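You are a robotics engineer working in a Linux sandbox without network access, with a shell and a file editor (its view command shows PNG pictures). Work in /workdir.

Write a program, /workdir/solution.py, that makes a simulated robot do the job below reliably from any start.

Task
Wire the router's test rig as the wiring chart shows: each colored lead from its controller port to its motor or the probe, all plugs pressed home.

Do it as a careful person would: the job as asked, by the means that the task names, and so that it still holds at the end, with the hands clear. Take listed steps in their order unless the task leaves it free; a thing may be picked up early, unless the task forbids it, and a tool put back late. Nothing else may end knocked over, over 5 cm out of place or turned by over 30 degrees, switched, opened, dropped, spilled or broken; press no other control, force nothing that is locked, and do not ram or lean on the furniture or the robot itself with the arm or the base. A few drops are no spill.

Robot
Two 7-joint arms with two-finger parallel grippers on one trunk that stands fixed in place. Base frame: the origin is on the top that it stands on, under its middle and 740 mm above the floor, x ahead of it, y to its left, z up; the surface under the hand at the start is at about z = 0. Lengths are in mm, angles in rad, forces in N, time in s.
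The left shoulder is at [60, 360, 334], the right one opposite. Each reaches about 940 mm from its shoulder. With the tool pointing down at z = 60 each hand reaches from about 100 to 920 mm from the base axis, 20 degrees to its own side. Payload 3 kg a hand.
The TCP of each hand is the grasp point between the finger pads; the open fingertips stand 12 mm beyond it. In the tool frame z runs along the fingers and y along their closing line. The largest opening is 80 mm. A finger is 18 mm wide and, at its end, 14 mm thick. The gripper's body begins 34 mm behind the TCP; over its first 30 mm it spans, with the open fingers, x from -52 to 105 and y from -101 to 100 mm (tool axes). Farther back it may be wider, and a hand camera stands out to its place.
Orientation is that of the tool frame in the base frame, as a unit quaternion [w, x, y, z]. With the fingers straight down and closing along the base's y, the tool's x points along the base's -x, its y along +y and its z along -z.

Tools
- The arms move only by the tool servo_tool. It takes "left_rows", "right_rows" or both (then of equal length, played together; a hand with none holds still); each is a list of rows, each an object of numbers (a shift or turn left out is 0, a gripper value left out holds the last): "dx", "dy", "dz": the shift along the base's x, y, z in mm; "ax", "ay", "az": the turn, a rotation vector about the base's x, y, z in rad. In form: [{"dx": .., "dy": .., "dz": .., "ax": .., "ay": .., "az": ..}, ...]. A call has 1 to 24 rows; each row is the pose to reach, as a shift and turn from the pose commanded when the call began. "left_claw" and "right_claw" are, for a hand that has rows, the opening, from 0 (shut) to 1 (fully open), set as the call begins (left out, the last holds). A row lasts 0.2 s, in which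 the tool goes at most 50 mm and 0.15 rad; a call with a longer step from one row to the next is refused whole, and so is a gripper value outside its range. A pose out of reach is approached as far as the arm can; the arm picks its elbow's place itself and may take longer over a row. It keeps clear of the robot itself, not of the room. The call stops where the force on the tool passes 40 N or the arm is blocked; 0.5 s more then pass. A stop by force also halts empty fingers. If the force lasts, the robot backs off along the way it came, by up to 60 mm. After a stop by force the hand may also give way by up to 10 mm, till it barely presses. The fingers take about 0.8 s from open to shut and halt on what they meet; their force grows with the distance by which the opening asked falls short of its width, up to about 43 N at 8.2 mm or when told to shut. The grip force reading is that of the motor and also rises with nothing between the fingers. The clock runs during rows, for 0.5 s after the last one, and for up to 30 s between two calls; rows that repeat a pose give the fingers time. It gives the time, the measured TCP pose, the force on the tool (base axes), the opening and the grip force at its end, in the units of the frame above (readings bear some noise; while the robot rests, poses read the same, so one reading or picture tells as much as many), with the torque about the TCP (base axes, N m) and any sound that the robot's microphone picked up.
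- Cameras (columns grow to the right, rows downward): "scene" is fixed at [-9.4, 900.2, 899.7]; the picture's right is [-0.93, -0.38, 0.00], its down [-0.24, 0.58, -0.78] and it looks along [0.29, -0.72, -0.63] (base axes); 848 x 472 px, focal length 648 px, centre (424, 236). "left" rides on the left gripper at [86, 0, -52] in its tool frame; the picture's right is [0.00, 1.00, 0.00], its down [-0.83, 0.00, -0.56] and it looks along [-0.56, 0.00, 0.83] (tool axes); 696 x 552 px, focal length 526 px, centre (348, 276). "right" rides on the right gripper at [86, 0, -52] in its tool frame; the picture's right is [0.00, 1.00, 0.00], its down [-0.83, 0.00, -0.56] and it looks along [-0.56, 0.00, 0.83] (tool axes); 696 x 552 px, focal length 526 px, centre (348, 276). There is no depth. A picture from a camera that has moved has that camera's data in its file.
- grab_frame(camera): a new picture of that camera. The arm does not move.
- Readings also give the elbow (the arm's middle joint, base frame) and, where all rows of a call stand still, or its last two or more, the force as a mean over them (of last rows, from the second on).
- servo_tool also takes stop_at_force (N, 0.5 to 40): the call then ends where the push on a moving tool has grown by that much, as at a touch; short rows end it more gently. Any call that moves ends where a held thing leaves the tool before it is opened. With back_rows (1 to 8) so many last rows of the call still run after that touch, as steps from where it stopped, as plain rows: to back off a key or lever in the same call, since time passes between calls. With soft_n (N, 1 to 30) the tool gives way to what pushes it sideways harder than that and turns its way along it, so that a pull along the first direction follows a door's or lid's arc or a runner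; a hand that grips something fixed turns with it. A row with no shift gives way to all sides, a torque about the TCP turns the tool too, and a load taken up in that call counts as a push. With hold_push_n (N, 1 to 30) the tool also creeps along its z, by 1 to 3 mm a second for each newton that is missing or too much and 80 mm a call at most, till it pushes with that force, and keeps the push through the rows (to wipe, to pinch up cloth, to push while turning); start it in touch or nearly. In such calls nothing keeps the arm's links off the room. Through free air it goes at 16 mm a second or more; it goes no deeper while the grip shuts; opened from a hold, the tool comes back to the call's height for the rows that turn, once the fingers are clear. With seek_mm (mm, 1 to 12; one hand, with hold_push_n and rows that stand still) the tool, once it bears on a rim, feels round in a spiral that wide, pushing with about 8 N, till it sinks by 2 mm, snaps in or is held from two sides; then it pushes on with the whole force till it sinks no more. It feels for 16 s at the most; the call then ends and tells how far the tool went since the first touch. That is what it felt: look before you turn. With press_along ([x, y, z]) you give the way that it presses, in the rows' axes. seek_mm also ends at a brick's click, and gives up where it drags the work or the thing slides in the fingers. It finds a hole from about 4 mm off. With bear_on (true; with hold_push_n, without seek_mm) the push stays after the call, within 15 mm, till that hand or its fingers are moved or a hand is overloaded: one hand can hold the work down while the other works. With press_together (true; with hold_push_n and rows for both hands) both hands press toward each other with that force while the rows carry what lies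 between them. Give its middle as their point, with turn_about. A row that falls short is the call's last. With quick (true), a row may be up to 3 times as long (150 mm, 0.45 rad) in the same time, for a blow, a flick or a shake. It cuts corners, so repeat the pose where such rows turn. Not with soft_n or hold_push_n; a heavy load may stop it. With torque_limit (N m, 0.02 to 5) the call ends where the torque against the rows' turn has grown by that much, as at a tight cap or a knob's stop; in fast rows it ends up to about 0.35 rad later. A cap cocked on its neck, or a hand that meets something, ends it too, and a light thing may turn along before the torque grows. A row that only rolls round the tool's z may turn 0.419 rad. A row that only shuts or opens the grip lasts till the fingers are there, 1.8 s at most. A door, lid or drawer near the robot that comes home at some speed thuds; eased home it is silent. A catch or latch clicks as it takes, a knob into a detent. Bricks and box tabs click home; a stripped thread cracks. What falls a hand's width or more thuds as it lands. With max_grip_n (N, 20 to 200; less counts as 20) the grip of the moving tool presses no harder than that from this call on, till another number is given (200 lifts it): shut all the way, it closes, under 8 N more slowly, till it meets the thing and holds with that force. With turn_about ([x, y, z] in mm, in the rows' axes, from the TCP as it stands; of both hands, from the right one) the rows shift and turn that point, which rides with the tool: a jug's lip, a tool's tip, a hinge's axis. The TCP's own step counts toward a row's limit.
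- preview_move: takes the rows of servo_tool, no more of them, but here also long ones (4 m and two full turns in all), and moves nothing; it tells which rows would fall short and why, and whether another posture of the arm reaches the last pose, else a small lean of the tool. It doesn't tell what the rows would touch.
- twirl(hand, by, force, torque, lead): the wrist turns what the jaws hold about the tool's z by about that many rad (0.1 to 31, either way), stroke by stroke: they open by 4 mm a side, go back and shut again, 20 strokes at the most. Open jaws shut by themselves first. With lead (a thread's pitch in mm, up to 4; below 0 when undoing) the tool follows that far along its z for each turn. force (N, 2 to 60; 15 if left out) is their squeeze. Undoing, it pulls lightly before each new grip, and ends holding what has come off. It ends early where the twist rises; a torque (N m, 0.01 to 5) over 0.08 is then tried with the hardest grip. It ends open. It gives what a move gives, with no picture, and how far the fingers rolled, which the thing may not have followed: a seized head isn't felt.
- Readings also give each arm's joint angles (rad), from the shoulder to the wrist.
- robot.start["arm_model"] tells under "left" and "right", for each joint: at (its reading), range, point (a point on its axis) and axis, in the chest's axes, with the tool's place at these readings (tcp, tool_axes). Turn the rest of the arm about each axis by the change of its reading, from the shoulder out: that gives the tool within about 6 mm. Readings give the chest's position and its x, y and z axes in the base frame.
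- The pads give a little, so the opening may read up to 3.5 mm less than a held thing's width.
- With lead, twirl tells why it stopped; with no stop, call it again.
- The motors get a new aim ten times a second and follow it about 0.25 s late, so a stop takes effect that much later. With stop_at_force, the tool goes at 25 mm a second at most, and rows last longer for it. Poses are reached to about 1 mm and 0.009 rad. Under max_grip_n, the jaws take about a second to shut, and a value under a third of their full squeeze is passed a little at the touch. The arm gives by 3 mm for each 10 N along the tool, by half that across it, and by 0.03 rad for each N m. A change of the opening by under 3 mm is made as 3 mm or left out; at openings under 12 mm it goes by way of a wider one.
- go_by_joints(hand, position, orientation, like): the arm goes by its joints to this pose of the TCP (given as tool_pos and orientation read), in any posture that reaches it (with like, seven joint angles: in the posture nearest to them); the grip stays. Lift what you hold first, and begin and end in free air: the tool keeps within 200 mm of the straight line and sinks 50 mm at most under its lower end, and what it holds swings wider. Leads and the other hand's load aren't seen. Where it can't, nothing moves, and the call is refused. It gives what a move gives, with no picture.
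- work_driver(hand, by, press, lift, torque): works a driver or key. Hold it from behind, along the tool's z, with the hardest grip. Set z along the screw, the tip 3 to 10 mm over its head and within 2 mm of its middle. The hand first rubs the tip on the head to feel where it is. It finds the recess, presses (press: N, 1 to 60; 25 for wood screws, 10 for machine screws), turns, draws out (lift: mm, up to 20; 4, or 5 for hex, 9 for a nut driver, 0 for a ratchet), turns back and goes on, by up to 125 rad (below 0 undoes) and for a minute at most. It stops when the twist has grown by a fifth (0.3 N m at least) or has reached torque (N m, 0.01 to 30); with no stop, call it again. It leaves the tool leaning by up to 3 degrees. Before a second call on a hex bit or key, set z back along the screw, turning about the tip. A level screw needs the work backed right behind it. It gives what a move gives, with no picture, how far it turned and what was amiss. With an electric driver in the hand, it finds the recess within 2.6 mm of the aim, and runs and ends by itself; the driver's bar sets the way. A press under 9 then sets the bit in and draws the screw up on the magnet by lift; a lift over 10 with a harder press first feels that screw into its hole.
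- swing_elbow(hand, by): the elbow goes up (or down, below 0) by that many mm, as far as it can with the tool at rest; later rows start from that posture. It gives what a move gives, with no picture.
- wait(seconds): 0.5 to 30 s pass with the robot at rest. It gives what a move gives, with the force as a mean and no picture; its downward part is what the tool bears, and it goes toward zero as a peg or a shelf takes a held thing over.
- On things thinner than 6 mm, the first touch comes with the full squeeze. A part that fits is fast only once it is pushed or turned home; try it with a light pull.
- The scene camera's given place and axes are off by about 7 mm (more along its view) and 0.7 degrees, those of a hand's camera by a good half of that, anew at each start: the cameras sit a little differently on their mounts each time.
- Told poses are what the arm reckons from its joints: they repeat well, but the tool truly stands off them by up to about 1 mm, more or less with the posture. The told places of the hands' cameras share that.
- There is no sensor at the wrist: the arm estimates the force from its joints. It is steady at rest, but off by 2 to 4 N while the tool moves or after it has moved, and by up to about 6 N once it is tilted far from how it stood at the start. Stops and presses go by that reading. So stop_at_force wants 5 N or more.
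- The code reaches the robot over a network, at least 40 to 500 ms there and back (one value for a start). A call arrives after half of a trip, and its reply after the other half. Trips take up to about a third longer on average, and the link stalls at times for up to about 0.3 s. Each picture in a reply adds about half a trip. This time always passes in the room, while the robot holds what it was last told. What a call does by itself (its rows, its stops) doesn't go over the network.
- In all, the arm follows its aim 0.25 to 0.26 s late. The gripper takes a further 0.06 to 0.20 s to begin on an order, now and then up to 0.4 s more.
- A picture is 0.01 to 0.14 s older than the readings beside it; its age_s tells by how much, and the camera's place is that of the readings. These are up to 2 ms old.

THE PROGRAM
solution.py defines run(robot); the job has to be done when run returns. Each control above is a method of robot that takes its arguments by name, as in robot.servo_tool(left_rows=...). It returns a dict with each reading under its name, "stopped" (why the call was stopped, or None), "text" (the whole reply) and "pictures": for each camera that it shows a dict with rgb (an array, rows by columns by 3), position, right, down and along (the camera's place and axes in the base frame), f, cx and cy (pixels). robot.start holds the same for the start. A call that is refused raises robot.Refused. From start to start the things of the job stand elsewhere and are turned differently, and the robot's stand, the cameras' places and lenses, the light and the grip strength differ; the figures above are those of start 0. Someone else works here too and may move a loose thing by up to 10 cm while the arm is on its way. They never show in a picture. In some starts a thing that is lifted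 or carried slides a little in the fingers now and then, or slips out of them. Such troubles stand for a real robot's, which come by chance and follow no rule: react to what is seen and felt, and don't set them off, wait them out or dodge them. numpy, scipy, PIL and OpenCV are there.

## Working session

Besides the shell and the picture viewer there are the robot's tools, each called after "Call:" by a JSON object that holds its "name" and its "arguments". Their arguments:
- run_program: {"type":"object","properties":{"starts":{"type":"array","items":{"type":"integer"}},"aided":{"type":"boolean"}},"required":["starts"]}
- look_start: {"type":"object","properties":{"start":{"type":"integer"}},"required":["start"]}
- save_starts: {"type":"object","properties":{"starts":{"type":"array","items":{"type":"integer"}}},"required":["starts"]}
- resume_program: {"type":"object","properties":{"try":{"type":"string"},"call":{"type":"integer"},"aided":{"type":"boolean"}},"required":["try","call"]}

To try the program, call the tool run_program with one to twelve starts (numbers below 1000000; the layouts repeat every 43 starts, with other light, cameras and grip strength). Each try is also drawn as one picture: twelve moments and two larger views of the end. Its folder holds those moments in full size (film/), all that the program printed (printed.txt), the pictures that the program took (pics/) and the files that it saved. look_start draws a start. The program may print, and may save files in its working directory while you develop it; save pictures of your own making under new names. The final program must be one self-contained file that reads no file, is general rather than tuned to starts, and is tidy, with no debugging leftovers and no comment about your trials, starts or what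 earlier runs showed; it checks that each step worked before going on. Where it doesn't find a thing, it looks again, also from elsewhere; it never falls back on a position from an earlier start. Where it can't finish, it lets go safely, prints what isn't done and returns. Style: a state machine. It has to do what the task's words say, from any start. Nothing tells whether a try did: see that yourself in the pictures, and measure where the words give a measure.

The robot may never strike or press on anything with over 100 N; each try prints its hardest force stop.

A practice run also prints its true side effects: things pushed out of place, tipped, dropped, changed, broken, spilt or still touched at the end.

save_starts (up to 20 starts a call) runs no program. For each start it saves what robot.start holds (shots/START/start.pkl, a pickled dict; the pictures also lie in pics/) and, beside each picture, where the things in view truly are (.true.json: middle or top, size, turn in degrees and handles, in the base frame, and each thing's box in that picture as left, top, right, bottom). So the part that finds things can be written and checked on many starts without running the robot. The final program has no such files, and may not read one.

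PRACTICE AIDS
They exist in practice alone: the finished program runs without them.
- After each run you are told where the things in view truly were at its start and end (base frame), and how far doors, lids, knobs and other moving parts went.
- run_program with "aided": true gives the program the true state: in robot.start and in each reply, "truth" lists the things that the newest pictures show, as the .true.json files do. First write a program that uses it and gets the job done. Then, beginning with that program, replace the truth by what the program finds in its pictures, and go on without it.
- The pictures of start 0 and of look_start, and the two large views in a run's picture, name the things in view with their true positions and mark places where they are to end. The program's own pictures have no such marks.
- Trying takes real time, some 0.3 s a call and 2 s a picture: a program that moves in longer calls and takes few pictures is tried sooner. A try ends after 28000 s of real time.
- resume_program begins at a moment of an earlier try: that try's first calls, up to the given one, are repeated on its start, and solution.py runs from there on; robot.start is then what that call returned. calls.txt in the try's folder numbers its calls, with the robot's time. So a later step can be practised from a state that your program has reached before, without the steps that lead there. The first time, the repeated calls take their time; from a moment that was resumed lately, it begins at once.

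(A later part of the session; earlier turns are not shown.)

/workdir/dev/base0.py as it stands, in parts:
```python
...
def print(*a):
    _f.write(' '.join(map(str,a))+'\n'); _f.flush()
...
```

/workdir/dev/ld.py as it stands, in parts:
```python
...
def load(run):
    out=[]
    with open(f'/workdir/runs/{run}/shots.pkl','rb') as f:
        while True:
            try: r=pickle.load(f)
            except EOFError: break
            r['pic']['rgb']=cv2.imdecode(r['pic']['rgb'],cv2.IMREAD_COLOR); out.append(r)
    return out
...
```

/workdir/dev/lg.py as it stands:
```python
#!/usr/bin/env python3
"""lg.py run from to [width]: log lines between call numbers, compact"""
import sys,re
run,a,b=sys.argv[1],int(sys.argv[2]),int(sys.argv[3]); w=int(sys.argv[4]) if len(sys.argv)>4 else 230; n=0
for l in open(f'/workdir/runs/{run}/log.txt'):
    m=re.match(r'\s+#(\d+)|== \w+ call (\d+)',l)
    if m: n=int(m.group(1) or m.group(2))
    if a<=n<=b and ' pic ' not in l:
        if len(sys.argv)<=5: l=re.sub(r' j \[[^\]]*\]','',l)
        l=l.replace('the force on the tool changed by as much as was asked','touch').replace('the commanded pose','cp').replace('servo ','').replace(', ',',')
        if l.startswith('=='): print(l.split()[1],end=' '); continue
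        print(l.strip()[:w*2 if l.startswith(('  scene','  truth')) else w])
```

View /workdir/runs/014_start19/film.png

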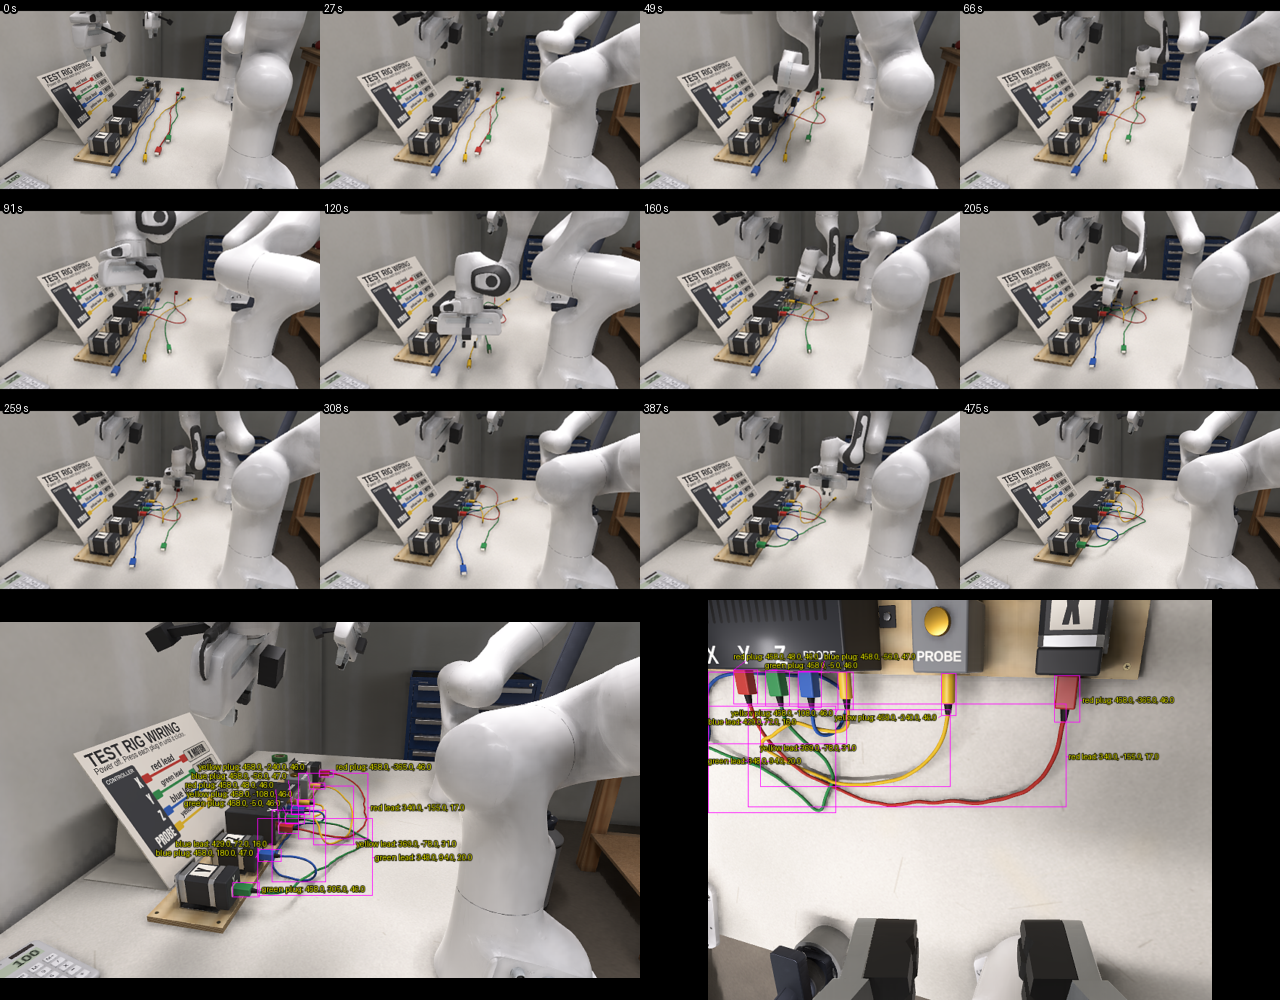

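```bash
cd /workdir; grep -n "truth" runs/014_start19/log.txt | sed 's/.*truth//' | grep -o "b([^)]*)" | paste - - | uniq | head -20; python3 dev/lg.py 014_start0 46 64 200;  python3 dev/lg.py 014_start0 176 230 200 | grep -v "^#.*t=.* n=\(1\|2\)[0-9] "
```

```text
b(444,391,8 h91 t90)	b(456,-225,8 h-89 t90)
b(448,325,8 h87 t90)	b(326,-275,8 h-114 t89)
b(406,341,8 h-80 t90)	b(458,-56,46 h0 t89)
b(361,366,8 h-67 t90)	b(458,-56,46 h0 t89)
b(458,180,47 h-180 t89)	b(458,-56,47 h0 t89)
#46 t=81.8 r n=1 [334.2,-554.1,23.3] F [0.0,0.9,1.3] w 40.8
SURVEY #47 t=86.6 r n=20 [401.2,-442.1,308.4] F [-0.3,-0.5,-0.7] w 40.8
#48 t=89.1 r n=9 [414.9,-374.6,380.1] F [-0.8,-0.7,-0.3] w 40.8
scene r(443,-448 h-101 s1.0) b(386,-358 h-85 s0.9) g(236,54 h96 s0.9) b(454,250 h84 s0.9) y(183,-342 h-114 s0.8) y(249,248 h109 s0.8) ['green'] filled 00000100
truth g(237,54,8 h99 t90) y(250,249,8 h104 t90) y(182,-343,8 h-114 t90) r(458,48,47 h0 t87) r(443,-448,8 h-102 t90) b(454,250,8 h84 t90) b(387,-359,8 h-86 t90)
SEARCH #51 t=92.9 l n=6 [399.7,170.1,259.6] F [0.9,1.0,-0.4] w 32.2
#51 t=92.9 r n=6 [400.1,-170.0,260.2] F [0.2,0.4,0.9] w 40.8
#54 t=98.1 l n=8 [409.9,500.6,299.9] F [0.3,-0.5,0.3] w 32.2
#54 t=98.1 r n=8 [409.0,-499.5,299.6] F [0.3,1.0,0.2] w 40.8
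#57 t=102.8 l n=4 [414.6,375.0,380.1] F [0.2,-0.4,-0.8] w 32.2
#57 t=102.8 r n=4 [414.1,-375.2,380.7] F [0.9,0.2,-0.6] w 40.8
cpu 4.4
scene r(442,-448 h-102 s1.0) g(235,54 h98 s1.0) g(327,-555 h-80 s1.0) b(386,-358 h-85 s0.9) b(454,250 h84 s0.9) y(248,249 h105 s0.9) y(183,-342 h-114 s0.8)  filled 00000100
truth g(237,54,8 h99 t90) g(326,-555,8 h-81 t90) y(250,249,8 h104 t90) y(182,-343,8 h-114 t90) r(458,48,47 h0 t87) r(443,-448,8 h-102 t90) b(454,250,8 h84 t90) b(387,-359,8 h-86 t90)
PLAN grasp SIDES right g(327.1,-555.1,7.5 h-80 p-0.00 r0.00 s0.00) [ 326.52 -552.14   16.  ] cost 2 -> the controller's Y port
INSPECT #58 t=107.3 r n=15 [326.7,-552.1,85.2] F [0.3,0.2,-0.2] w 31.7
grasp SIDES right g(326.0,-555.4,7.8 h-80 p-0.00 r0.00 s0.00) [ 325.52 -552.43   16.29] cost 2 -> the controller's Y port g(237,54,8 h99 t90) g(326,-555,8 h-81 t90)
GRASP #60 t=109.3 r n=3 [326.0,-552.8,31.8] F [-0.3,-0.1,0.6] w 31.7
#61 t=111.3 r n=6 [325.0,-551.8,16.7] F [0.3,0.4,1.4] w 31.7 {'stop_at_force': 6}
#62 t=112.9 r n=1 [325.1,-551.8,16.7] F [0.3,0.2,1.4] w 19.2
CARRY #63 t=116.0 r n=20 [366.5,-355.0,80.1] F [0.1,-0.3,0.6] w 19.0  stopped in row 12 (right hand): the arm was blocked (arm near the robot's body); cp is now the
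FAILED in CARRY
SET_DOWN #64 t=120.9 r n=16 [325.7,-602.0,26.3] F [-1.1,-0.6,1.1] w 19.0
#176 t=372.4 l n=2 [437.0,179.1,54.9] F [-2.2,0.6,-0.6] w 19.2
#177 t=373.8 l n=3 [444.2,180.6,55.7] F [-1.7,1.5,1.7] w 19.2 {'stop_at_force': 9}
#178 t=377.7 l n=2 [456.1,180.0,55.0] F [-1.4,0.9,0.5] w 19.2 {'hold_push_n': 24,'seek_mm': 5} stopped in row 2 (left hand): it sank and bears again,or is held from two sides; cp is now th {'the left 
depth 10.6
RELEASE #179 t=378.9 l n=1 [456.1,180.0,55.0] F [0.1,0.7,1.0] w 32.2
SURVEY #180 t=382.1 l n=12 [414.7,375.6,380.5] F [0.2,-0.5,-1.1] w 32.2
scene r(448,-436 h-74 s1.0) y(168,-469 h-78 s0.9) g(240,66 h63 s0.6)  filled 00111110
truth g(241,60,10 h150 t90) g(458,-4,46 h1 t89) y(458,-108,47 h1 t89) y(166,-470,8 h-78 t90) r(458,48,47 h0 t88) r(447,-436,8 h-74 t90) b(458,180,46 h-180 t90) b(458,-56,46 h1 t90)
PLAN grasp SIDES left g(240.9,66.6,7.5 h63 p-0.00 r0.00 s0.00) [239.57  63.89  16.  ] cost 5 -> the Y motor
INSPECT #183 t=387.9 l n=16 [239.3,64.2,84.5] F [-0.8,-1.3,-1.0] w 32.2
grasp SIDES left g(241.5,57.5,7.5 h72 p-0.00 r0.00 s0.00) [240.51  54.67  16.  ] cost 5 -> the Y motor g(241,60,10 h150 t90) g(458,-4,46 h1 t89)
GRASP #185 t=390.3 l n=4 [240.1,54.8,31.7] F [-0.6,-0.5,0.2] w 32.2
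#186 t=392.3 l n=6 [240.8,55.0,16.7] F [-0.7,-1.2,-0.9] w 32.2 {'stop_at_force': 6}
#187 t=393.7 l n=1 [240.7,55.0,16.6] F [-0.7,-1.2,-0.8] w 14.3
FAILED in GRASP
RELEASE #188 t=395.0 l n=1 [240.7,55.1,16.6] F [-0.6,-1.1,-0.9] w 31.2
SURVEY #189 t=399.8 l n=19 [414.7,375.4,379.4] F [1.3,0.1,-1.2] w 31.2
scene r(448,-436 h-74 s1.0) y(168,-469 h-79 s0.9) g(241,66 h63 s0.6)  filled 00111110
truth g(241,60,10 h144 t90) g(458,-4,46 h1 t89) y(458,-108,47 h1 t89) y(166,-470,8 h-78 t90) r(458,48,47 h0 t88) r(447,-436,8 h-74 t90) b(458,180,46 h-180 t90) b(458,-56,46 h1 t90)
PLAN grasp SIDES right g(241.3,66.4,7.5 h63 p-0.00 r0.00 s0.00) [239.94  63.69  16.  ] cost 9 -> the Y motor
INSPECT #192 t=405.7 r n=16 [239.8,63.4,84.7] F [0.7,-0.1,1.3] w 32.0
grasp SIDES right g(238.4,56.7,7.5 h67 p-0.00 r0.00 s0.00) [237.24  53.96  16.  ] cost 9 -> the Y motor g(241,60,10 h144 t90) g(458,-4,46 h1 t89)
GRASP #194 t=407.8 r n=3 [237.1,53.4,31.8] F [0.3,-0.1,1.2] w 32.0
#195 t=409.7 r n=6 [237.2,54.6,16.0] F [0.2,0.1,1.5] w 32.0 {'stop_at_force': 6}
#196 t=411.1 r n=1 [237.3,54.5,16.2] F [0.5,-0.1,1.9] w 14.3
FAILED in GRASP
RELEASE #197 t=412.3 r n=1 [237.3,54.5,16.1] F [0.3,-0.1,1.5] w 31.2
SURVEY #198 t=416.8 r n=19 [414.5,-375.6,380.2] F [0.2,0.3,1.4] w 31.2
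scene r(447,-436 h-74 s1.0) y(168,-469 h-78 s0.9) g(238,67 h64 s0.6)  filled 00111110
truth g(239,60,10 h148 t90) g(458,-4,46 h1 t89) y(458,-108,47 h1 t89) y(166,-470,8 h-78 t90) r(458,48,47 h0 t88) r(447,-436,8 h-74 t90) b(458,180,46 h-180 t90) b(458,-56,46 h1 t90)
PLAN grasp SIDES left g(239.0,67.6,7.5 h64 p-0.00 r0.00 s0.00) [237.65  64.9   16.  ] cost 33 -> the Y motor
INSPECT #201 t=422.8 l n=16 [237.0,65.2,84.5] F [1.2,0.4,1.6] w 31.2
grasp SIDES left g(239.6,58.2,7.5 h72 p-0.00 r0.00 s0.00) [238.73  55.29  16.  ] cost 33 -> the Y motor g(239,60,10 h148 t90) g(458,-4,46 h1 t89)
GRASP #203 t=425.0 l n=4 [239.0,54.8,31.2] F [0.5,-0.8,-0.2] w 31.2
#204 t=427.0 l n=6 [238.6,55.6,16.7] F [0.4,0.0,-1.1] w 31.2 {'stop_at_force': 6}
#205 t=428.4 l n=1 [238.5,55.6,16.8] F [0.2,0.2,-0.4] w 14.3
FAILED in GRASP
RELEASE #206 t=429.7 l n=1 [238.5,55.6,16.8] F [0.4,-0.1,-0.9] w 31.2
SURVEY #207 t=434.7 l n=19 [415.4,375.5,379.1] F [-0.6,2.4,0.4] w 31.2
scene r(447,-436 h-74 s1.0) y(168,-469 h-78 s0.9) g(239,67 h64 s0.6)  filled 00111110
truth g(239,60,10 h144 t90) g(458,-4,46 h1 t89) y(458,-108,47 h1 t89) y(166,-470,8 h-78 t90) r(458,48,47 h0 t88) r(447,-436,8 h-74 t90) b(458,180,46 h-180 t90) b(458,-56,46 h1 t90)
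PLAN grasp ENDS left g(239.2,67.3,7.5 h64 p-0.00 r0.00 s0.00) [246.4   63.74  22.5 ] cost 35 -> the Y motor
INSPECT #210 t=443.2 l n=20 [385.8,115.5,221.8] F [1.1,1.2,1.9] w 41.3
#211 t=445.5 l n=8 [246.4,64.0,84.4] F [0.3,-0.6,0.1] w 41.3
grasp ENDS left g(239.0,61.2,9.8 h70 p-0.00 r0.00 s0.00) [246.52  58.5   24.81] cost 35 -> the Y motor g(239,60,10 h144 t90) g(458,-4,46 h1 t89)
GRASP #213 t=447.5 l n=3 [246.8,58.4,40.4] F [1.1,-1.0,1.1] w 41.3
#214 t=449.6 l n=6 [246.8,58.8,28.5] F [0.2,0.2,4.1] w 41.3 {'stop_at_force': 6} stopped in row 6 (left hand): touch; cp now li
#215 t=450.8 l n=1 [246.2,58.3,28.7] F [0.0,-0.8,2.4] w 30.7
SET_DOWN #216 t=454.8 l n=8 [262.2,84.8,36.1] F [1.7,0.6,1.8] w 30.7
#217 t=456.5 l n=4 [262.6,85.3,28.8] F [0.0,-0.5,1.7] w 30.7 {'stop_at_force': 6} stopped in row 4 (left hand): touch; cp now li
RELEASE #218 t=457.7 l n=1 [262.7,85.4,28.8] F [0.3,-0.4,1.3] w 40.8
SURVEY #219 t=462.5 l n=20 [399.6,254.1,300.1] F [-1.5,0.2,-1.7] w 40.8
scene r(448,-436 h-74 s1.0) y(168,-469 h-78 s0.9) g(251,95 h66 s0.6)  filled 00111110
truth g(252,88,10 h145 t90) g(458,-4,46 h1 t89) y(458,-108,46 h0 t89) y(166,-470,8 h-78 t90) r(458,48,47 h0 t88) r(447,-436,8 h-74 t90) b(458,180,46 h-180 t90) b(458,-56,46 h1 t90)
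PLAN grasp SIDES left g(252.0,95.3,7.5 h66 p-0.00 r0.00 s0.00) [250.79  92.57  16.  ] cost 14 -> the Y motor
INSPECT #223 t=471.4 l n=16 [250.6,92.3,85.0] F [1.5,0.6,-0.4] w 31.7
grasp SIDES left g(249.7,86.6,7.5 h67 p-0.00 r0.00 s0.00) [248.53  83.79  19.53] cost 42 -> the Y motor g(252,88,10 h145 t90) g(458,-4,46 h1 t89)
GRASP #225 t=473.4 l n=3 [249.1,83.4,35.0] F [-0.6,-0.5,1.7] w 31.7
#226 t=475.4 l n=6 [247.6,84.1,19.6] F [0.3,0.0,0.7] w 31.7 {'stop_at_force': 6}
#227 t=476.6 l n=1 [247.6,84.1,19.6] F [0.4,0.2,0.7] w 14.3
FAILED in GRASP
RELEASE #228 t=477.7 l n=1 [247.6,84.1,19.6] F [0.4,0.1,0.6] w 31.2
SURVEY #229 t=482.8 l n=19 [415.1,374.8,379.8] F [0.5,2.1,-0.1] w 31.2
```

```bash
cd /workdir; python3 dev/lg.py 014_start22 70 90 200 j | grep "#"; python3 dev/lg.py 014_start0 57 70 200 j | grep "#"; python3 - <<'E'
import pickle,numpy as np
np.set_printoptions(precision=3,suppress=True,linewidth=170)
s=pickle.load(open('/workdir/shots/0/start.pkl','rb'))
for h in ('left','right'):
    for k,v in s['arm_model'][h].items(): print(h,k,np.array(v).tolist())
E
```

```text
#70 t=114.0 r n=16 [414.8,-375.0,379.9] F [-0.5,-0.7,0.3] w 31.2 j [-0.0,-0.8,-0.1,2.7,0.3,1.0,-3.4]
INSPECT #73 t=119.8 r n=11 [386.5,-373.9,85.1] F [0.4,-0.5,1.3] w 41.3 j [-0.2,0.1,-0.1,2.7,-2.4,-0.1,-0.9]
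GRASP #75 t=121.8 r n=4 [415.6,-373.6,37.9] F [-0.4,-1.9,1.4] w 41.3 j [-0.4,0.3,0.2,2.5,-2.5,0.0,-0.8]
#76 t=123.5 r n=6 [414.3,-373.9,23.7] F [0.1,0.7,1.5] w 41.3 j [-0.4,0.4,0.2,2.5,-2.5,0.1,-0.8] {'stop_at_force': 6}
#77 t=124.5 r n=1 [414.3,-373.9,23.7] F [0.2,0.7,1.4] w 30.8 j [-0.4,0.4,0.2,2.5,-2.5,0.1,-0.8]
SET_DOWN #78 t=128.3 r n=12 [342.6,-522.3,33.0] F [0.3,-0.4,2.6] w 30.8 j [-1.4,0.4,0.5,2.6,-2.5,0.1,-1.2]
#79 t=129.4 r n=3 [342.7,-522.6,24.3] F [-1.6,0.6,0.3] w 30.8 j [-1.4,0.4,0.5,2.6,-2.6,0.1,-1.2] {'stop_at_force': 6}
RELEASE #80 t=130.4 r n=1 [342.7,-522.6,24.3] F [-1.7,0.5,0.4] w 41.0 j [-1.4,0.4,0.5,2.6,-2.6,0.1,-1.2]
SURVEY #81 t=132.1 r n=12 [372.7,-522.3,173.1] F [-1.8,-1.4,-0.8] w 40.6 j [-0.7,0.0,0.1,2.5,-2.9,-0.4,-0.6]   {'right hand out of reach,approached as far as the arm can': 'row 4 (row 4: joint 5 at its end (
#82 go_by_joints REFUSED it found no way there; nothing moved
GIVE_UP #83 t=133.8 r n=10 [384.9,-496.5,223.5] F [-0.7,-2.8,-1.0] w 40.6 j [-1.0,-0.1,0.4,2.5,-2.8,-0.6,-0.7]   {'right hand out of reach,approached as far as the arm can': 'row 4 (row 4: joint 6 at its end 
#84 go_by t=138.3 r n=0 [415.0,-374.9,380.1] F [0.4,-3.8,1.0] w 40.6 j [0.3,-0.9,-0.5,2.7,0.0,1.0,-3.1]
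#57 t=102.8 l n=4 [414.6,375.0,380.1] F [0.2,-0.4,-0.8] w 32.2 j [0.1,-0.8,-0.2,2.7,0.2,1.0,-3.3]
#57 t=102.8 r n=4 [414.1,-375.2,380.7] F [0.9,0.2,-0.6] w 40.8 j [0.1,-0.8,-0.2,2.7,0.2,1.0,-3.3]
INSPECT #58 t=107.3 r n=15 [326.7,-552.1,85.2] F [0.3,0.2,-0.2] w 31.7 j [-1.3,0.0,0.5,2.9,-1.2,0.1,-1.4]
GRASP #60 t=109.3 r n=3 [326.0,-552.8,31.8] F [-0.3,-0.1,0.6] w 31.7 j [-1.2,0.3,0.4,2.7,-1.8,0.2,-0.8]
#61 t=111.3 r n=6 [325.0,-551.8,16.7] F [0.3,0.4,1.4] w 31.7 j [-1.2,0.4,0.4,2.7,-1.9,0.2,-0.8] {'stop_at_force': 6}
#62 t=112.9 r n=1 [325.1,-551.8,16.7] F [0.3,0.2,1.4] w 19.2 j [-1.2,0.4,0.4,2.7,-1.9,0.2,-0.8]
CARRY #63 t=116.0 r n=20 [366.5,-355.0,80.1] F [0.1,-0.3,0.6] w 19.0 j [-0.8,0.0,0.7,2.9,-1.2,0.2,-1.2]  stopped in row 12 (right hand): the arm was blocked (arm near the robot's body); cp is now the
SET_DOWN #64 t=120.9 r n=16 [325.7,-602.0,26.3] F [-1.1,-0.6,1.1] w 19.0 j [-1.2,0.3,0.2,2.7,-1.7,0.2,-0.9]
#65 t=122.5 r n=4 [325.8,-601.9,17.2] F [-0.8,-0.5,1.0] w 19.0 j [-1.2,0.4,0.2,2.6,-1.7,0.2,-0.9] {'stop_at_force': 6}
RELEASE #66 t=123.8 r n=1 [325.8,-601.9,17.1] F [-0.8,-0.4,1.2] w 32.0 j [-1.2,0.4,0.2,2.6,-1.7,0.2,-0.9]
SURVEY #67 t=128.2 r n=18 [414.5,-375.2,380.1] F [0.4,-0.2,-0.5] w 32.0 j [0.0,-0.8,-0.2,2.7,0.3,1.0,-3.4]
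SEARCH #70 t=132.2 l n=6 [399.2,169.8,260.2] F [-0.6,1.2,0.2] w 32.2 j [0.1,-0.5,0.5,2.8,0.1,0.6,-2.7]
#70 t=132.2 r n=6 [399.8,-170.3,259.7] F [0.5,-0.4,0.6] w 32.0 j [0.1,-0.5,0.5,2.8,0.2,0.6,-2.7]
left at [0.12776, 0.04538, 0.08133, 2.01044, -0.00401, 1.08612, 0.21031]
left range [[-2.86234, 2.86234], [-1.72788, 1.72788], [-2.86234, 2.86234], [0.10472, 3.03687], [-2.86234, 2.86234], [-0.57596, 3.12414], [-3.64774, 2.07694]]
left point [[60.0, 360.0, 0.0], [60.0, 360.0, 0.0], [74.2, 358.2, 315.7], [154.8, 341.1, 312.0], [524.7, 262.2, 206.0], [524.7, 262.2, 206.0], [610.7, 243.8, 99.0]]
left axis [[0.0, 0.0, -1.0], [0.1275, 0.9918, 0.0], [-0.045, 0.0058, -0.999], [0.2075, 0.9782, -0.0037], [-0.8651, 0.1852, 0.4661], [0.2093, 0.9779, -0.0002], [0.0003, 0.0002, 1.0]]
left slides [False, False, False, False, False, False, False]
left tcp [610.7, 243.8, -1.0]
left tool_axes [[-1.0, 0.0006, 0.0003], [0.0006, 1.0, -0.0002], [-0.0003, -0.0002, -1.0]]
right at [0.08465, 0.12601, 0.07662, 1.94081, -0.011, 1.07477, 0.16598]
right range [[-2.86234, 2.86234], [-1.72788, 1.72788], [-2.86234, 2.86234], [0.10472, 3.03687], [-2.86234, 2.86234], [-0.57596, 3.12414], [-3.64774, 2.07694]]
right point [[60.0, -360.0, 0.0], [60.0, -360.0, 0.0], [99.6, -356.6, 313.5], [180.4, -343.5, 303.2], [552.4, -282.2, 193.1], [552.4, -282.2, 193.1], [639.2, -267.6, 86.1]]
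right axis [[0.0, 0.0, 1.0], [-0.0845, 0.9964, 0.0], [0.1253, 0.0106, 0.9921], [-0.1598, 0.9871, 0.0096], [0.8676, 0.1451, -0.4757], [-0.165, 0.9863, 0.0], [0.0002, 0.0, -1.0]]
right slides [False, False, False, False, False, False, False]
right tcp [639.2, -267.6, -13.9]
right tool_axes [[-1.0, 0.0002, -0.0002], [0.0002, 1.0, 0.0], [0.0002, 0.0, -1.0]]
```

```bash
cd /workdir; python3 dev/lg.py 014_start34 36 44 200 | grep -v truth; python3 dev/lg.py 014_start34 92 165 190 | grep -v "^#.*t=.* n=\(1\|2\)[0-9] .*w [0-9.]* *$"
```

```text
#36 t=50.9 l n=16 [414.7,374.8,380.7] F [-0.9,0.8,-2.7] w 27.2
scene b(411,258 h84 s0.9) r(342,-426 h-93 s0.9) r(454,178 h79 s0.9) b(398,-355 h-79 s0.9) g(249,-250 h-82 s0.9) y(287,-243 h-121 s0.8) g(169,358 h13 s0.3)  filled 00100000
PLAN grasp ENDS right b(398.9,-355.9,7.5 h-79 p-0.00 r0.00 s0.00) [ 406.78 -354.33   22.5 ] cost 32 -> the controller's Z port
INSPECT #39 t=58.1 r n=20 [408.8,-357.6,221.5] F [-0.8,0.8,0.9] w 40.8
#40 t=60.1 r n=7 [407.4,-354.2,84.8] F [-0.9,0.9,0.6] w 40.8
grasp ENDS right b(398.5,-356.0,7.5 h-79 p-0.00 r0.00 s0.00) [ 406.4  -354.48   22.5 ] cost 32 -> the controller's Z port b(413,257,8 h85 t90) b(397,-355,8 h-79 t90)
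GRASP #42 t=62.0 r n=3 [407.2,-354.5,38.2] F [-1.4,0.6,2.9] w 40.8
#43 t=63.9 r n=6 [406.4,-354.6,28.1] F [-3.1,1.6,2.3] w 40.8 {'stop_at_force': 6} stopped in row 6 (right hand): touch; cp now l
FAILED in GRASP
RELEASE SURVEY #44 t=68.5 r n=20 [411.8,-368.7,316.6] F [-1.4,1.4,-0.9] w 40.8
held g(403.8,-4.9,43.8 h-0 p0.01 r0.00 s0.89) in tool [ 0.61  0.38 10.27] was [ 0.7  -0.5   9.27] g(170,401,8 h87 t90) g(402,-4,45 h0 t89)
INSERT #93 t=169.1 r n=2 [438.5,-3.6,55.9] F [-1.3,-0.1,0.3] w 19.2
#94 t=170.3 r n=3 [445.7,-3.5,54.7] F [-2.8,0.3,1.4] w 19.2 {'stop_at_force': 9}
#95 t=175.2 r n=2 [457.1,-3.9,55.9] F [-3.6,0.9,-0.7] w 19.2 {'hold_push_n': 24,'seek_mm': 5} stopped in row 2 (right hand): it sank and bears again,or is held from two sides; cp is now t {'
depth 10.2
RELEASE #96 t=176.3 r n=1 [457.2,-4.0,55.9] F [-2.7,1.1,0.0] w 32.0
SURVEY #97 t=180.5 r n=17 [415.2,-375.1,379.4] F [-1.0,1.2,-0.8] w 32.0
scene r(347,-405 h-102 s0.9) b(399,-357 h-82 s0.9) b(411,258 h85 s0.9) y(304,-252 h-115 s0.8) ['green'] filled 00101100
truth g(169,401,8 h80 t90) g(458,-4,46 h0 t89) y(458,-108,46 h-1 t89) y(303,-252,8 h-112 t90) r(458,48,46 h0 t90) r(346,-404,8 h-102 t90) b(413,257,8 h85 t90) b(398,-356,8 h-82 t89)
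SEARCH #100 t=183.3 l n=6 [399.9,170.1,260.0] F [-0.9,1.5,-1.0] w 32.0
#100 t=183.3 r n=6 [400.2,-169.6,260.3] F [-1.3,0.1,1.0] w 32.0
#103 t=187.3 l n=6 [414.3,375.5,380.1] F [-1.3,0.6,-2.9] w 32.0
#103 t=187.3 r n=6 [414.6,-374.8,379.5] F [-0.9,1.3,-0.8] w 32.0
scene r(347,-405 h-102 s0.9) b(399,-357 h-82 s0.9) b(411,258 h85 s0.9) g(167,403 h81 s0.9) y(303,-252 h-112 s0.9)  filled 00101100
truth g(169,401,8 h80 t90) g(458,-4,46 h0 t89) y(458,-108,46 h-1 t89) y(303,-252,8 h-112 t90) r(458,48,46 h0 t90) r(346,-404,8 h-102 t90) b(413,257,8 h85 t90) b(398,-356,8 h-82 t89)
PLAN grasp SIDES right y(303.8,-252.7,7.5 h-112 p-0.00 r0.00 s0.00) [ 304.98 -249.93   16.  ] cost 2 -> the probe
INSPECT #104 t=192.1 r n=19 [305.0,-249.3,85.0] F [-0.4,1.0,1.1] w 27.2
grasp SIDES right y(303.2,-252.2,7.5 h-112 p-0.00 r0.00 s0.00) [ 304.36 -249.44   16.  ] cost 2 -> the probe y(458,-108,46 h-1 t89) y(303,-252,8 h-112 t90)
GRASP #106 t=194.0 r n=3 [304.4,-249.9,32.1] F [-1.1,0.4,0.5] w 27.2
#107 t=196.0 r n=7 [304.6,-249.3,16.2] F [-2.0,1.6,1.3] w 27.2 {'stop_at_force': 6}
#108 t=197.3 r n=1 [304.7,-249.3,16.2] F [-2.1,1.7,1.1] w 13.6
CARRY #109 t=201.9 r n=20 [401.2,-239.9,54.5] F [-1.1,2.3,1.5] w 13.6
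MEASURE held y(405.4,-240.4,46.0 h-1 p0.00 r0.01 s0.84) in tool [2.41 0.45 9.15] was [1.45 0.17 9.16] y(458,-108,46 h-1 t89) y(404,-240,46 h-1 t90)
INSERT #111 t=203.3 r n=2 [437.4,-239.0,53.9] F [-2.8,1.1,-1.0] w 13.6
#112 t=204.6 r n=3 [444.2,-239.5,54.7] F [-2.8,0.5,-0.5] w 13.6 {'stop_at_force': 9}
#113 t=208.6 r n=2 [455.1,-240.1,54.6] F [-3.4,2.5,0.1] w 13.6 {'hold_push_n': 24,'seek_mm': 5} stopped in row 2 (right hand): it sank and bears again,or is held from two sides; cp is now t 
depth 9.6
RELEASE #114 t=209.6 r n=1 [455.2,-240.1,54.6] F [-2.2,1.8,0.3] w 26.8
SURVEY #115 t=212.6 r n=12 [415.0,-375.2,380.5] F [-1.2,1.1,-1.3] w 26.8
#116 go_by t=220.9 r n=0 [415.1,-375.1,380.3] F [0.0,0.8,0.3] w 26.8
scene b(411,258 h85 s0.9) r(347,-405 h-102 s0.9) b(399,-356 h-82 s0.9) ['green'] filled 01101100
truth g(169,401,8 h80 t90) g(458,-4,46 h0 t89) y(458,-108,46 h-1 t89) y(458,-240,46 h0 t90) r(458,48,46 h0 t90) r(346,-404,8 h-103 t90) b(413,257,8 h85 t90) b(398,-356,8 h-82 t89)
SEARCH #119 t=224.1 l n=6 [398.9,170.2,260.2] F [-0.6,1.0,-2.3] w 32.0
#119 t=224.1 r n=6 [399.6,-169.9,259.9] F [-0.5,0.3,0.1] w 26.8
#122 t=227.7 l n=6 [413.7,375.3,379.3] F [-0.9,0.3,-2.7] w 32.0
#122 t=227.7 r n=6 [414.5,-374.9,379.5] F [-2.0,3.3,0.4] w 26.8
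scene b(411,258 h85 s0.9) r(347,-405 h-102 s0.9) b(399,-356 h-82 s0.9) g(167,403 h81 s0.9)  filled 01101100
truth g(169,401,8 h80 t90) g(458,-4,46 h0 t89) y(458,-108,46 h-1 t89) y(458,-240,46 h0 t90) r(458,48,46 h0 t90) r(346,-404,8 h-103 t90) b(413,257,8 h85 t90) b(398,-356,8 h-82 t89)
PLAN grasp ENDS right b(399.2,-356.9,7.5 h-82 p-0.00 r0.00 s0.00) [ 407.09 -355.81   22.5 ] cost 57 -> the controller's Z port
INSPECT #123 t=233.7 r n=20 [408.5,-358.8,221.7] F [-1.7,-0.4,1.7] w 40.8
#124 t=235.7 r n=7 [407.2,-355.5,84.7] F [-0.8,0.1,2.8] w 40.8
grasp ENDS right b(398.7,-357.2,7.5 h-82 p-0.00 r0.00 s0.00) [ 406.64 -356.17   22.5 ] cost 57 -> the controller's Z port b(413,257,8 h85 t90) b(398,-356,8 h-82 t89)
GRASP #126 t=237.6 r n=3 [406.5,-356.3,38.4] F [-0.4,1.5,1.2] w 40.8
#127 t=239.4 r n=6 [406.7,-356.0,28.1] F [-2.2,1.3,1.5] w 40.8 {'stop_at_force': 6} stopped in row 6 (right hand): touch; cp now l
FAILED in GRASP
RELEASE SURVEY #128 t=244.1 r n=20 [411.5,-368.6,316.2] F [-2.4,-0.6,-2.1] w 40.8
#129 t=246.3 r n=8 [414.3,-375.0,379.6] F [-0.6,0.4,0.1] w 40.8
scene b(399,-357 h-82 s0.9) r(347,-405 h-102 s0.9) b(411,258 h85 s0.9) ['green'] filled 01101100
truth g(169,401,8 h80 t90) g(458,-4,46 h0 t89) y(458,-108,46 h-1 t89) y(458,-240,46 h0 t90) r(458,48,46 h0 t90) r(346,-404,8 h-103 t90) b(413,257,8 h85 t90) b(398,-356,8 h-82 t89)
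SEARCH #132 t=249.5 l n=6 [399.9,170.0,260.1] F [0.5,0.5,-2.3] w 32.0
#132 t=249.5 r n=6 [399.8,-169.7,260.2] F [-2.2,-0.2,0.1] w 40.8
#135 t=253.3 l n=6 [415.1,375.3,379.7] F [-1.0,1.1,-3.1] w 32.0
#135 t=253.3 r n=6 [414.7,-375.2,379.9] F [-0.4,1.7,-0.5] w 40.8
scene b(399,-357 h-82 s0.9) r(347,-405 h-102 s0.9) b(411,258 h85 s0.9) g(167,403 h81 s0.9)  filled 01101100
truth g(169,401,8 h80 t90) g(458,-4,46 h0 t89) y(458,-108,46 h-1 t89) y(458,-240,46 h0 t90) r(458,48,46 h0 t90) r(346,-404,8 h-103 t90) b(413,257,8 h85 t90) b(398,-356,8 h-82 t89)
PLAN grasp ENDS right b(399.1,-357.1,7.5 h-82 p-0.00 r0.00 s0.00) [ 407.02 -355.96   22.5 ] cost 82 -> the controller's Z port
INSPECT #136 t=259.6 r n=20 [408.7,-359.3,221.7] F [-1.2,0.1,1.6] w 40.8
#137 t=261.6 r n=7 [407.4,-355.5,85.0] F [-2.1,-0.5,1.9] w 40.8
grasp ENDS right b(398.8,-357.3,7.5 h-82 p-0.00 r0.00 s0.00) [ 406.7  -356.27   22.5 ] cost 82 -> the controller's Z port b(413,257,8 h85 t90) b(398,-356,8 h-82 t89)
GRASP #139 t=263.5 r n=3 [406.6,-356.2,38.7] F [-0.9,0.6,2.5] w 40.8
#140 t=265.4 r n=7 [407.0,-356.4,29.8] F [-0.5,1.2,0.0] w 40.8 {'stop_at_force': 6} stopped in row 6 (right hand): touch; cp now l
FAILED in GRASP
RELEASE SURVEY #141 t=270.0 r n=20 [412.6,-368.8,316.6] F [-2.9,1.0,0.9] w 40.8
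#142 t=272.3 r n=8 [414.8,-375.6,380.1] F [-1.3,1.0,-0.3] w 40.8
scene r(347,-405 h-102 s1.0) b(399,-357 h-82 s0.9) b(411,257 h85 s0.9) ['green'] filled 01101100
truth g(169,401,8 h80 t90) g(458,-4,46 h0 t89) y(458,-108,46 h-1 t89) y(458,-240,46 h0 t90) r(458,48,46 h0 t90) r(346,-404,8 h-103 t90) b(413,257,8 h85 t90) b(398,-356,8 h-82 t89)
SEARCH #145 t=275.4 l n=6 [399.7,170.2,260.3] F [-0.4,1.2,-1.3] w 32.0
#145 t=275.4 r n=6 [399.8,-170.2,260.0] F [-0.9,0.1,0.5] w 40.8
#148 t=279.1 l n=6 [414.8,375.5,379.4] F [-0.7,-0.1,-2.8] w 32.0
#148 t=279.1 r n=6 [414.8,-375.1,379.6] F [-1.3,2.0,-1.5] w 40.8
scene r(347,-405 h-102 s1.0) b(399,-357 h-82 s0.9) b(411,257 h85 s0.9) g(168,403 h81 s0.9)  filled 01101100
truth g(169,401,8 h80 t90) g(458,-4,46 h0 t89) y(458,-108,46 h-1 t89) y(458,-240,46 h0 t90) r(458,48,46 h0 t90) r(346,-404,8 h-103 t90) b(413,257,8 h85 t90) b(398,-356,8 h-82 t89)
PLAN grasp ENDS left b(411.4,258.0,7.5 h85 p-0.00 r0.00 s0.00) [403.46 258.66  22.5 ] cost 41 -> the Z motor
INSPECT #149 t=285.4 l n=11 [387.8,259.1,85.2] F [-0.6,0.9,-1.8] w 40.8
grasp ENDS left b(412.3,258.9,7.5 h85 p-0.00 r0.00 s0.00) [404.33 259.53  22.5 ] cost 41 -> the Z motor b(413,257,8 h85 t90) b(398,-356,8 h-82 t89)
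GRASP #151 t=287.1 l n=3 [404.8,260.0,38.4] F [-0.5,1.5,-2.5] w 40.8
#152 t=288.9 l n=6 [404.4,259.7,22.9] F [0.3,0.7,-1.8] w 40.8 {'stop_at_force': 6}
#153 t=290.2 l n=1 [404.3,259.7,22.9] F [0.2,0.7,-1.8] w 30.8
SET_DOWN #154 t=293.4 l n=8 [367.1,258.3,32.8] F [-0.1,-0.4,-1.7] w 30.8
#155 t=294.8 l n=4 [367.1,258.1,22.9] F [-0.6,-0.8,-1.0] w 30.8 {'stop_at_force': 6}
RELEASE #156 t=295.9 l n=1 [367.1,258.2,22.9] F [-0.3,-0.7,-1.9] w 40.8
SURVEY #157 t=299.4 l n=12 [415.0,375.1,380.6] F [-0.8,0.1,-2.3] w 40.8
scene r(348,-405 h-103 s0.9) b(398,-354 h-81 s0.9) b(374,259 h91 s0.7) ['green'] filled 01101100
truth g(169,401,8 h80 t90) g(458,-4,46 h0 t89) y(458,-108,46 h-1 t89) y(458,-240,46 h0 t90) r(458,48,46 h0 t90) r(346,-405,8 h-104 t90) b(376,259,8 h93 t90) b(396,-354,8 h-81 t90)
SEARCH #160 t=302.3 l n=6 [399.7,169.7,259.8] F [-1.4,0.7,-1.5] w 40.8
#160 t=302.3 r n=6 [399.7,-169.2,260.4] F [-0.7,-0.4,0.1] w 40.8
#163 t=305.7 l n=6 [414.4,375.0,379.9] F [-0.6,-0.4,-3.5] w 40.8
#163 t=305.7 r n=6 [414.6,-375.1,380.1] F [-1.5,2.2,-0.9] w 40.8
scene g(167,403 h81 s0.9) r(348,-405 h-103 s0.9) b(398,-354 h-81 s0.9) b(375,260 h94 s0.9)  filled 01101100
truth g(169,401,8 h80 t90) g(458,-4,46 h0 t89) y(458,-108,46 h-1 t89) y(458,-240,46 h0 t90) r(458,48,46 h0 t90) r(346,-405,8 h-104 t90) b(376,259,8 h93 t90) b(396,-354,8 h-81 t90)
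PLAN grasp ENDS left b(398.0,-355.0,7.5 h-98 p-0.00 r0.00 s0.00) [ 390.09 -353.84   22.5 ] cost 94 -> the controller's Z port
INSPECT #164 t=312.5 l n=20 [387.4,-341.2,193.0] F [-1.0,1.7,-2.0] w 40.8   {'left hand out of reach,approached as far as the arm can': 'row 20 (row 20: the arm would meet the other arm; short by 13
FAILED in INSPECT
grasp ENDS left b(398.0,-355.0,7.5 h-98 p-0.00 r0.00 s0.00) [ 390.09 -353.84   22.5 ] cost 94 -> the controller's Z port b(376,259,8 h93 t90) b(396,-354,8 h-81 t90)
RELEASE SURVEY #165 t=317.3 l n=20 [412.7,302.9,361.5] F [-1.2,-0.2,-1.7] w 40.8
```

```bash
cd /workdir; python3 dev/lg.py 014_start34 172 275 170 | grep -v "^#.*t=.* n=\(1\|2\)[0-9] .*w [0-9.]* *$" | grep -v "n=6 \[\(399\|400\|41[345]\)" | sed 's/ F \[[^]]*\]//' | grep -v "^scene" | sed 's/truth.*r([^)]*) r([^)]*)/truth/'
```

```text
#172 t=324.6 l n=6 [416.0,375.5,379.8] w 40.8
truth b(376,259,8 h93 t90) b(396,-354,8 h-81 t90)
PLAN grasp CABLE right b(398.0,-355.4,6.8 h-80 p-0.06 r-0.13 s0.91) [ 370.25 -196.     13.5 ] cost 100 -> the controller's Z port
INSPECT #173 t=330.9 r n=19 [370.1,-195.4,85.8] w 21.6
grasp CABLE right b(398.0,-355.4,6.8 h-80 p-0.06 r-0.13 s0.91) [ 370.  -197.5   13.5] cost 36 -> the controller's Z port b(376,259,8 h93 t90) b(396,-354,8 h-81 t90)
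GRASP #175 t=332.8 r n=4 [369.9,-197.6,29.3] w 21.6
#176 t=334.7 r n=6 [370.1,-197.4,13.5] w 21.6 {'stop_at_force': 6}
#177 t=340.3 r n=1 [370.3,-197.3,13.7] w 6.4
FAILED in GRASP
RELEASE #178 t=341.5 r n=1 [370.3,-197.3,13.7] w 22.4
SURVEY #179 t=345.6 r n=17 [414.9,-375.1,379.7] w 22.4
truth b(376,259,8 h92 t90) b(397,-354,8 h-82 t90)
truth b(376,259,8 h92 t90) b(397,-354,8 h-82 t90)
PLAN grasp ENDS left b(375.4,260.5,7.5 h93 p-0.00 r0.00 s0.00) [367.37 260.07  22.5 ] cost 67 -> the Z motor
INSPECT #186 t=356.7 l n=11 [367.4,259.9,85.5] w 40.8
grasp ENDS left b(375.7,261.0,7.5 h92 p-0.00 r0.00 s0.00) [367.7  260.66  22.54] cost 67 -> the Z motor b(376,259,8 h92 t90) b(397,-354,8 h-82 t90)
GRASP #188 t=358.4 l n=3 [368.8,260.7,39.1] w 40.8
#189 t=360.4 l n=7 [367.0,260.4,22.9] w 40.8 {'stop_at_force': 6}
#190 t=361.5 l n=1 [366.9,260.6,23.0] w 30.8
SET_DOWN #191 t=364.8 l n=8 [345.9,260.7,34.1] w 30.8
#192 t=366.0 l n=3 [345.8,260.2,27.4] w 30.8 {'stop_at_force': 6}
RELEASE #193 t=367.1 l n=1 [345.9,260.2,27.4] w 40.8
SURVEY #194 t=371.4 l n=12 [415.1,375.6,379.6] w 40.8
truth b(351,261,8 h96 t90) b(395,-352,8 h-80 t90)
truth b(351,261,8 h96 t90) b(395,-352,8 h-80 t90)
PLAN grasp SIDES left b(350.9,262.3,7.5 h96 p-0.00 r0.00 s0.00) [351.22 259.32  16.01] cost 2 -> the Z motor
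INSPECT #201 t=383.0 l n=19 [351.6,259.3,84.2] w 31.6
grasp SIDES left b(350.7,262.8,8.1 h96 p-0.00 r0.00 s0.00) [350.97 259.77  16.63] cost 2 -> the Z motor b(351,261,8 h96 t90) b(395,-352,8 h-80 t90)
GRASP #203 t=384.6 l n=3 [351.2,259.2,31.9] w 31.6
#204 t=386.5 l n=6 [351.0,260.5,16.7] w 31.6 {'stop_at_force': 6}
#205 t=387.5 l n=1 [351.0,260.5,16.7] w 19.2
CARRY #206 t=392.4 l n=20 [401.4,179.7,54.7] w 19.2
MEASURE held b(403.4,180.7,45.3 h0 p0.01 r0.00 s0.91) in tool [ 0.09 -0.98  9.57] was [ 0.57 -0.12  8.85] b(402,180,45 h0 t90) b(394,-349,8 h-80 t90)
INSERT #208 t=393.7 l n=2 [438.7,179.6,55.0] w 19.2
#209 t=394.9 l n=3 [447.1,178.7,55.4] w 19.2 {'stop_at_force': 9}
#210 t=399.0 l n=2 [457.3,179.9,55.4] w 19.2 {'hold_push_n': 24,'seek_mm': 5} stopped in row 2 (left hand): it sank and bears again,or is held from two 
depth 9.9
RELEASE #211 t=400.1 l n=1 [457.3,179.9,55.4] w 32.0
SURVEY #212 t=403.5 l n=13 [414.7,375.4,380.5] w 32.0
truth b(458,180,46 h0 t89) b(394,-349,8 h-80 t90)
truth b(458,180,46 h0 t89) b(394,-349,8 h-80 t90)
PLAN grasp CABLE left b(395.2,-350.2,6.8 h-80 p-0.02 r-0.15 s0.93) [ 363.09 -207.72   13.5 ] cost 119 -> the controller's Z port
INSPECT #219 t=415.4 l n=19 [362.5,-208.8,85.4] w 22.0
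grasp CABLE left b(395.2,-350.2,6.8 h-80 p-0.02 r-0.15 s0.93) [ 362.34 -203.23   13.5 ] cost 56 -> the controller's Z port b(458,180,46 h0 t89) b(394,-349,8 h-80 t90)
GRASP #221 t=417.3 l n=4 [362.8,-203.1,29.7] w 22.0
#222 t=419.4 l n=7 [362.0,-202.8,13.6] w 22.0 {'stop_at_force': 6}
#223 t=425.0 l n=1 [362.1,-202.8,13.6] w 6.0
DRAG #224 t=429.6 l n=20 [319.5,-150.1,40.1] w 6.4 {'stop_at_force': 15}
#225 t=434.3 l n=20 [257.6,-73.7,39.6] w 6.4 {'stop_at_force': 15}
#226 t=437.5 l n=12 [231.2,-34.7,41.6] w 6.4 {'stop_at_force': 15} stopped in row 12 (left hand): touch; cp now l
#227 t=439.1 l n=5 [232.6,-34.0,20.6] w 6.4 {'stop_at_force': 8}
RELEASE #228 t=441.4 l n=1 [236.9,-35.7,21.7] w 20.8
SURVEY #229 t=445.9 l n=18 [406.2,376.7,378.3] w 22.4
truth b(458,180,46 h-1 t90) b(294,-171,8 h-62 t90)
PLAN grasp SIDES right b(293.4,-173.5,7.5 h-63 p-0.00 r0.00 s0.00) [ 292.08 -170.8    19.5 ] cost 8 -> the controller's Z port
INSPECT #232 t=451.3 r n=16 [291.9,-170.1,84.8] w 31.6
grasp SIDES right b(294.8,-170.6,7.5 h-62 p-0.00 r0.00 s0.00) [ 293.38 -167.93   16.  ] cost 41 -> the controller's Z port b(458,180,46 h-1 t90) b(294,-171,8 h-62 t90)
GRASP #234 t=453.3 r n=3 [294.4,-168.1,31.8] w 31.6
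#235 t=455.1 r n=6 [292.7,-167.4,16.4] w 31.6 {'stop_at_force': 6}
#236 t=457.2 r n=1 [292.6,-167.5,16.3] w 7.2
FAILED in GRASP
RELEASE #237 t=458.4 r n=1 [292.6,-167.4,16.3] w 31.2
SURVEY #238 t=463.5 r n=18 [414.6,-375.2,379.9] w 31.2   {'heard': 'pop'}
truth b(357,61,24 h-87 t91) b(426,-354,382 h12 t106)
PLAN cpu 9.1
grasp CABLE right b(352.0,46.1,7.1 h89 p-0.01 r0.11 s0.59) [328.46 -68.01  13.5 ] cost 71 -> the controller's Z port
INSPECT #241 t=477.4 r n=15 [328.7,-68.2,85.0] w 22.0
FAILED in INSPECT
grasp CABLE right b(352.0,46.1,7.1 h89 p-0.01 r0.11 s0.59) [328.46 -68.01  13.5 ] cost 71 -> the controller's Z port b(333,83,13 h0 t79) b(326,-50,78 h49 t89)
RELEASE SURVEY #243 t=482.1 r n=16 [414.4,-375.6,379.2] w 22.0
truth b(339,60,14 h167 t82) b(426,-359,380 h11 t106)
truth b(323,76,11 h-79 t85) b(411,-154,255 h10 t103)
PLAN cpu 5.9
grasp ENDS left b(338.2,53.8,7.5 h77 p-0.00 r0.00 s0.00) [345.94  51.96  22.5 ] cost 57 -> the controller's Z port
INSPECT #250 t=499.1 l n=20 [386.0,106.2,221.8] w 41.2
#251 t=501.1 l n=7 [347.0,52.8,85.4] w 41.2
grasp ENDS left b(334.2,58.5,12.8 h86 p-0.00 r0.00 s0.00) [342.18  57.99  27.77] cost 51 -> the controller's Z port b(334,58,13 h142 t83) b(426,-359,380 h10 t106)
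GRASP #253 t=503.2 l n=4 [341.6,58.1,43.9] w 41.2
#254 t=505.2 l n=7 [342.5,57.6,27.9] w 41.2 {'stop_at_force': 6}
#255 t=506.4 l n=1 [342.7,57.7,28.3] w 30.8
SET_DOWN #256 t=516.3 l n=12 [340.2,185.2,77.3] w 30.8  stopped in row 12 (left hand): the force on the tool passed its limit at 48 N (the readings are from aft
#257 t=518.6 l n=19 [342.0,180.0,63.6] w 30.8 {'stop_at_force': 6} stopped in row 8 (left hand): touch; cp now li
cpu 7.1
RELEASE #258 t=520.0 l n=1 [342.1,178.9,64.1] w 41.2
SURVEY #259 t=524.8 l n=20 [402.2,312.8,313.6] w 40.8   {'heard': 'thud'}
#260 t=527.0 l n=8 [413.7,378.3,377.2] w 40.8
truth b(264,61,12 h95 t90) b(421,-340,359 h9 t104)
#263 t=529.9 r n=6 [394.9,-150.9,239.1] w 22.4
#266 t=534.4 l n=8 [409.9,500.1,300.3] w 40.8
#266 t=534.4 r n=8 [410.0,-500.2,300.2] w 22.4
#269 t=539.4 l n=5 [402.0,327.4,282.8] w 40.8   {'left hand out of reach,approached as far as the arm can': "row 5 (row 5: the arm would meet the robot'
#269 t=539.4 r n=5 [402.2,-330.6,282.8] w 22.4   {'left hand out of reach,approached as far as the arm can': "row 5 (row 5: the arm would meet the robot
#272 t=544.5 l n=4 [414.9,374.7,380.4] w 40.8
#272 t=544.5 r n=4 [415.0,-374.7,380.3] w 22.4
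cpu 7.5
truth b(266,19,11 h14 t93) b(413,-316,281 h7 t121)
PLAN cpu 8.6
grasp SIDES left b(259.5,59.0,7.6 h105 p-0.00 r0.00 s0.00) [260.25  56.08  19.61] cost 11 -> the Z motor
INSPECT #273 t=557.7 l n=20 [259.7,56.3,85.1] w 32.0
FAILED in INSPECT
grasp SIDES left b(259.5,59.0,7.6 h105 p-0.00 r0.00 s0.00) [260.25  56.08  19.61] cost 11 -> the Z motor b(266,19,11 h14 t93) b(425,-360,381 h7 t105)
RELEASE SURVEY #275 t=562.8 l n=20 [412.8,355.0,368.3] w 32.0
```

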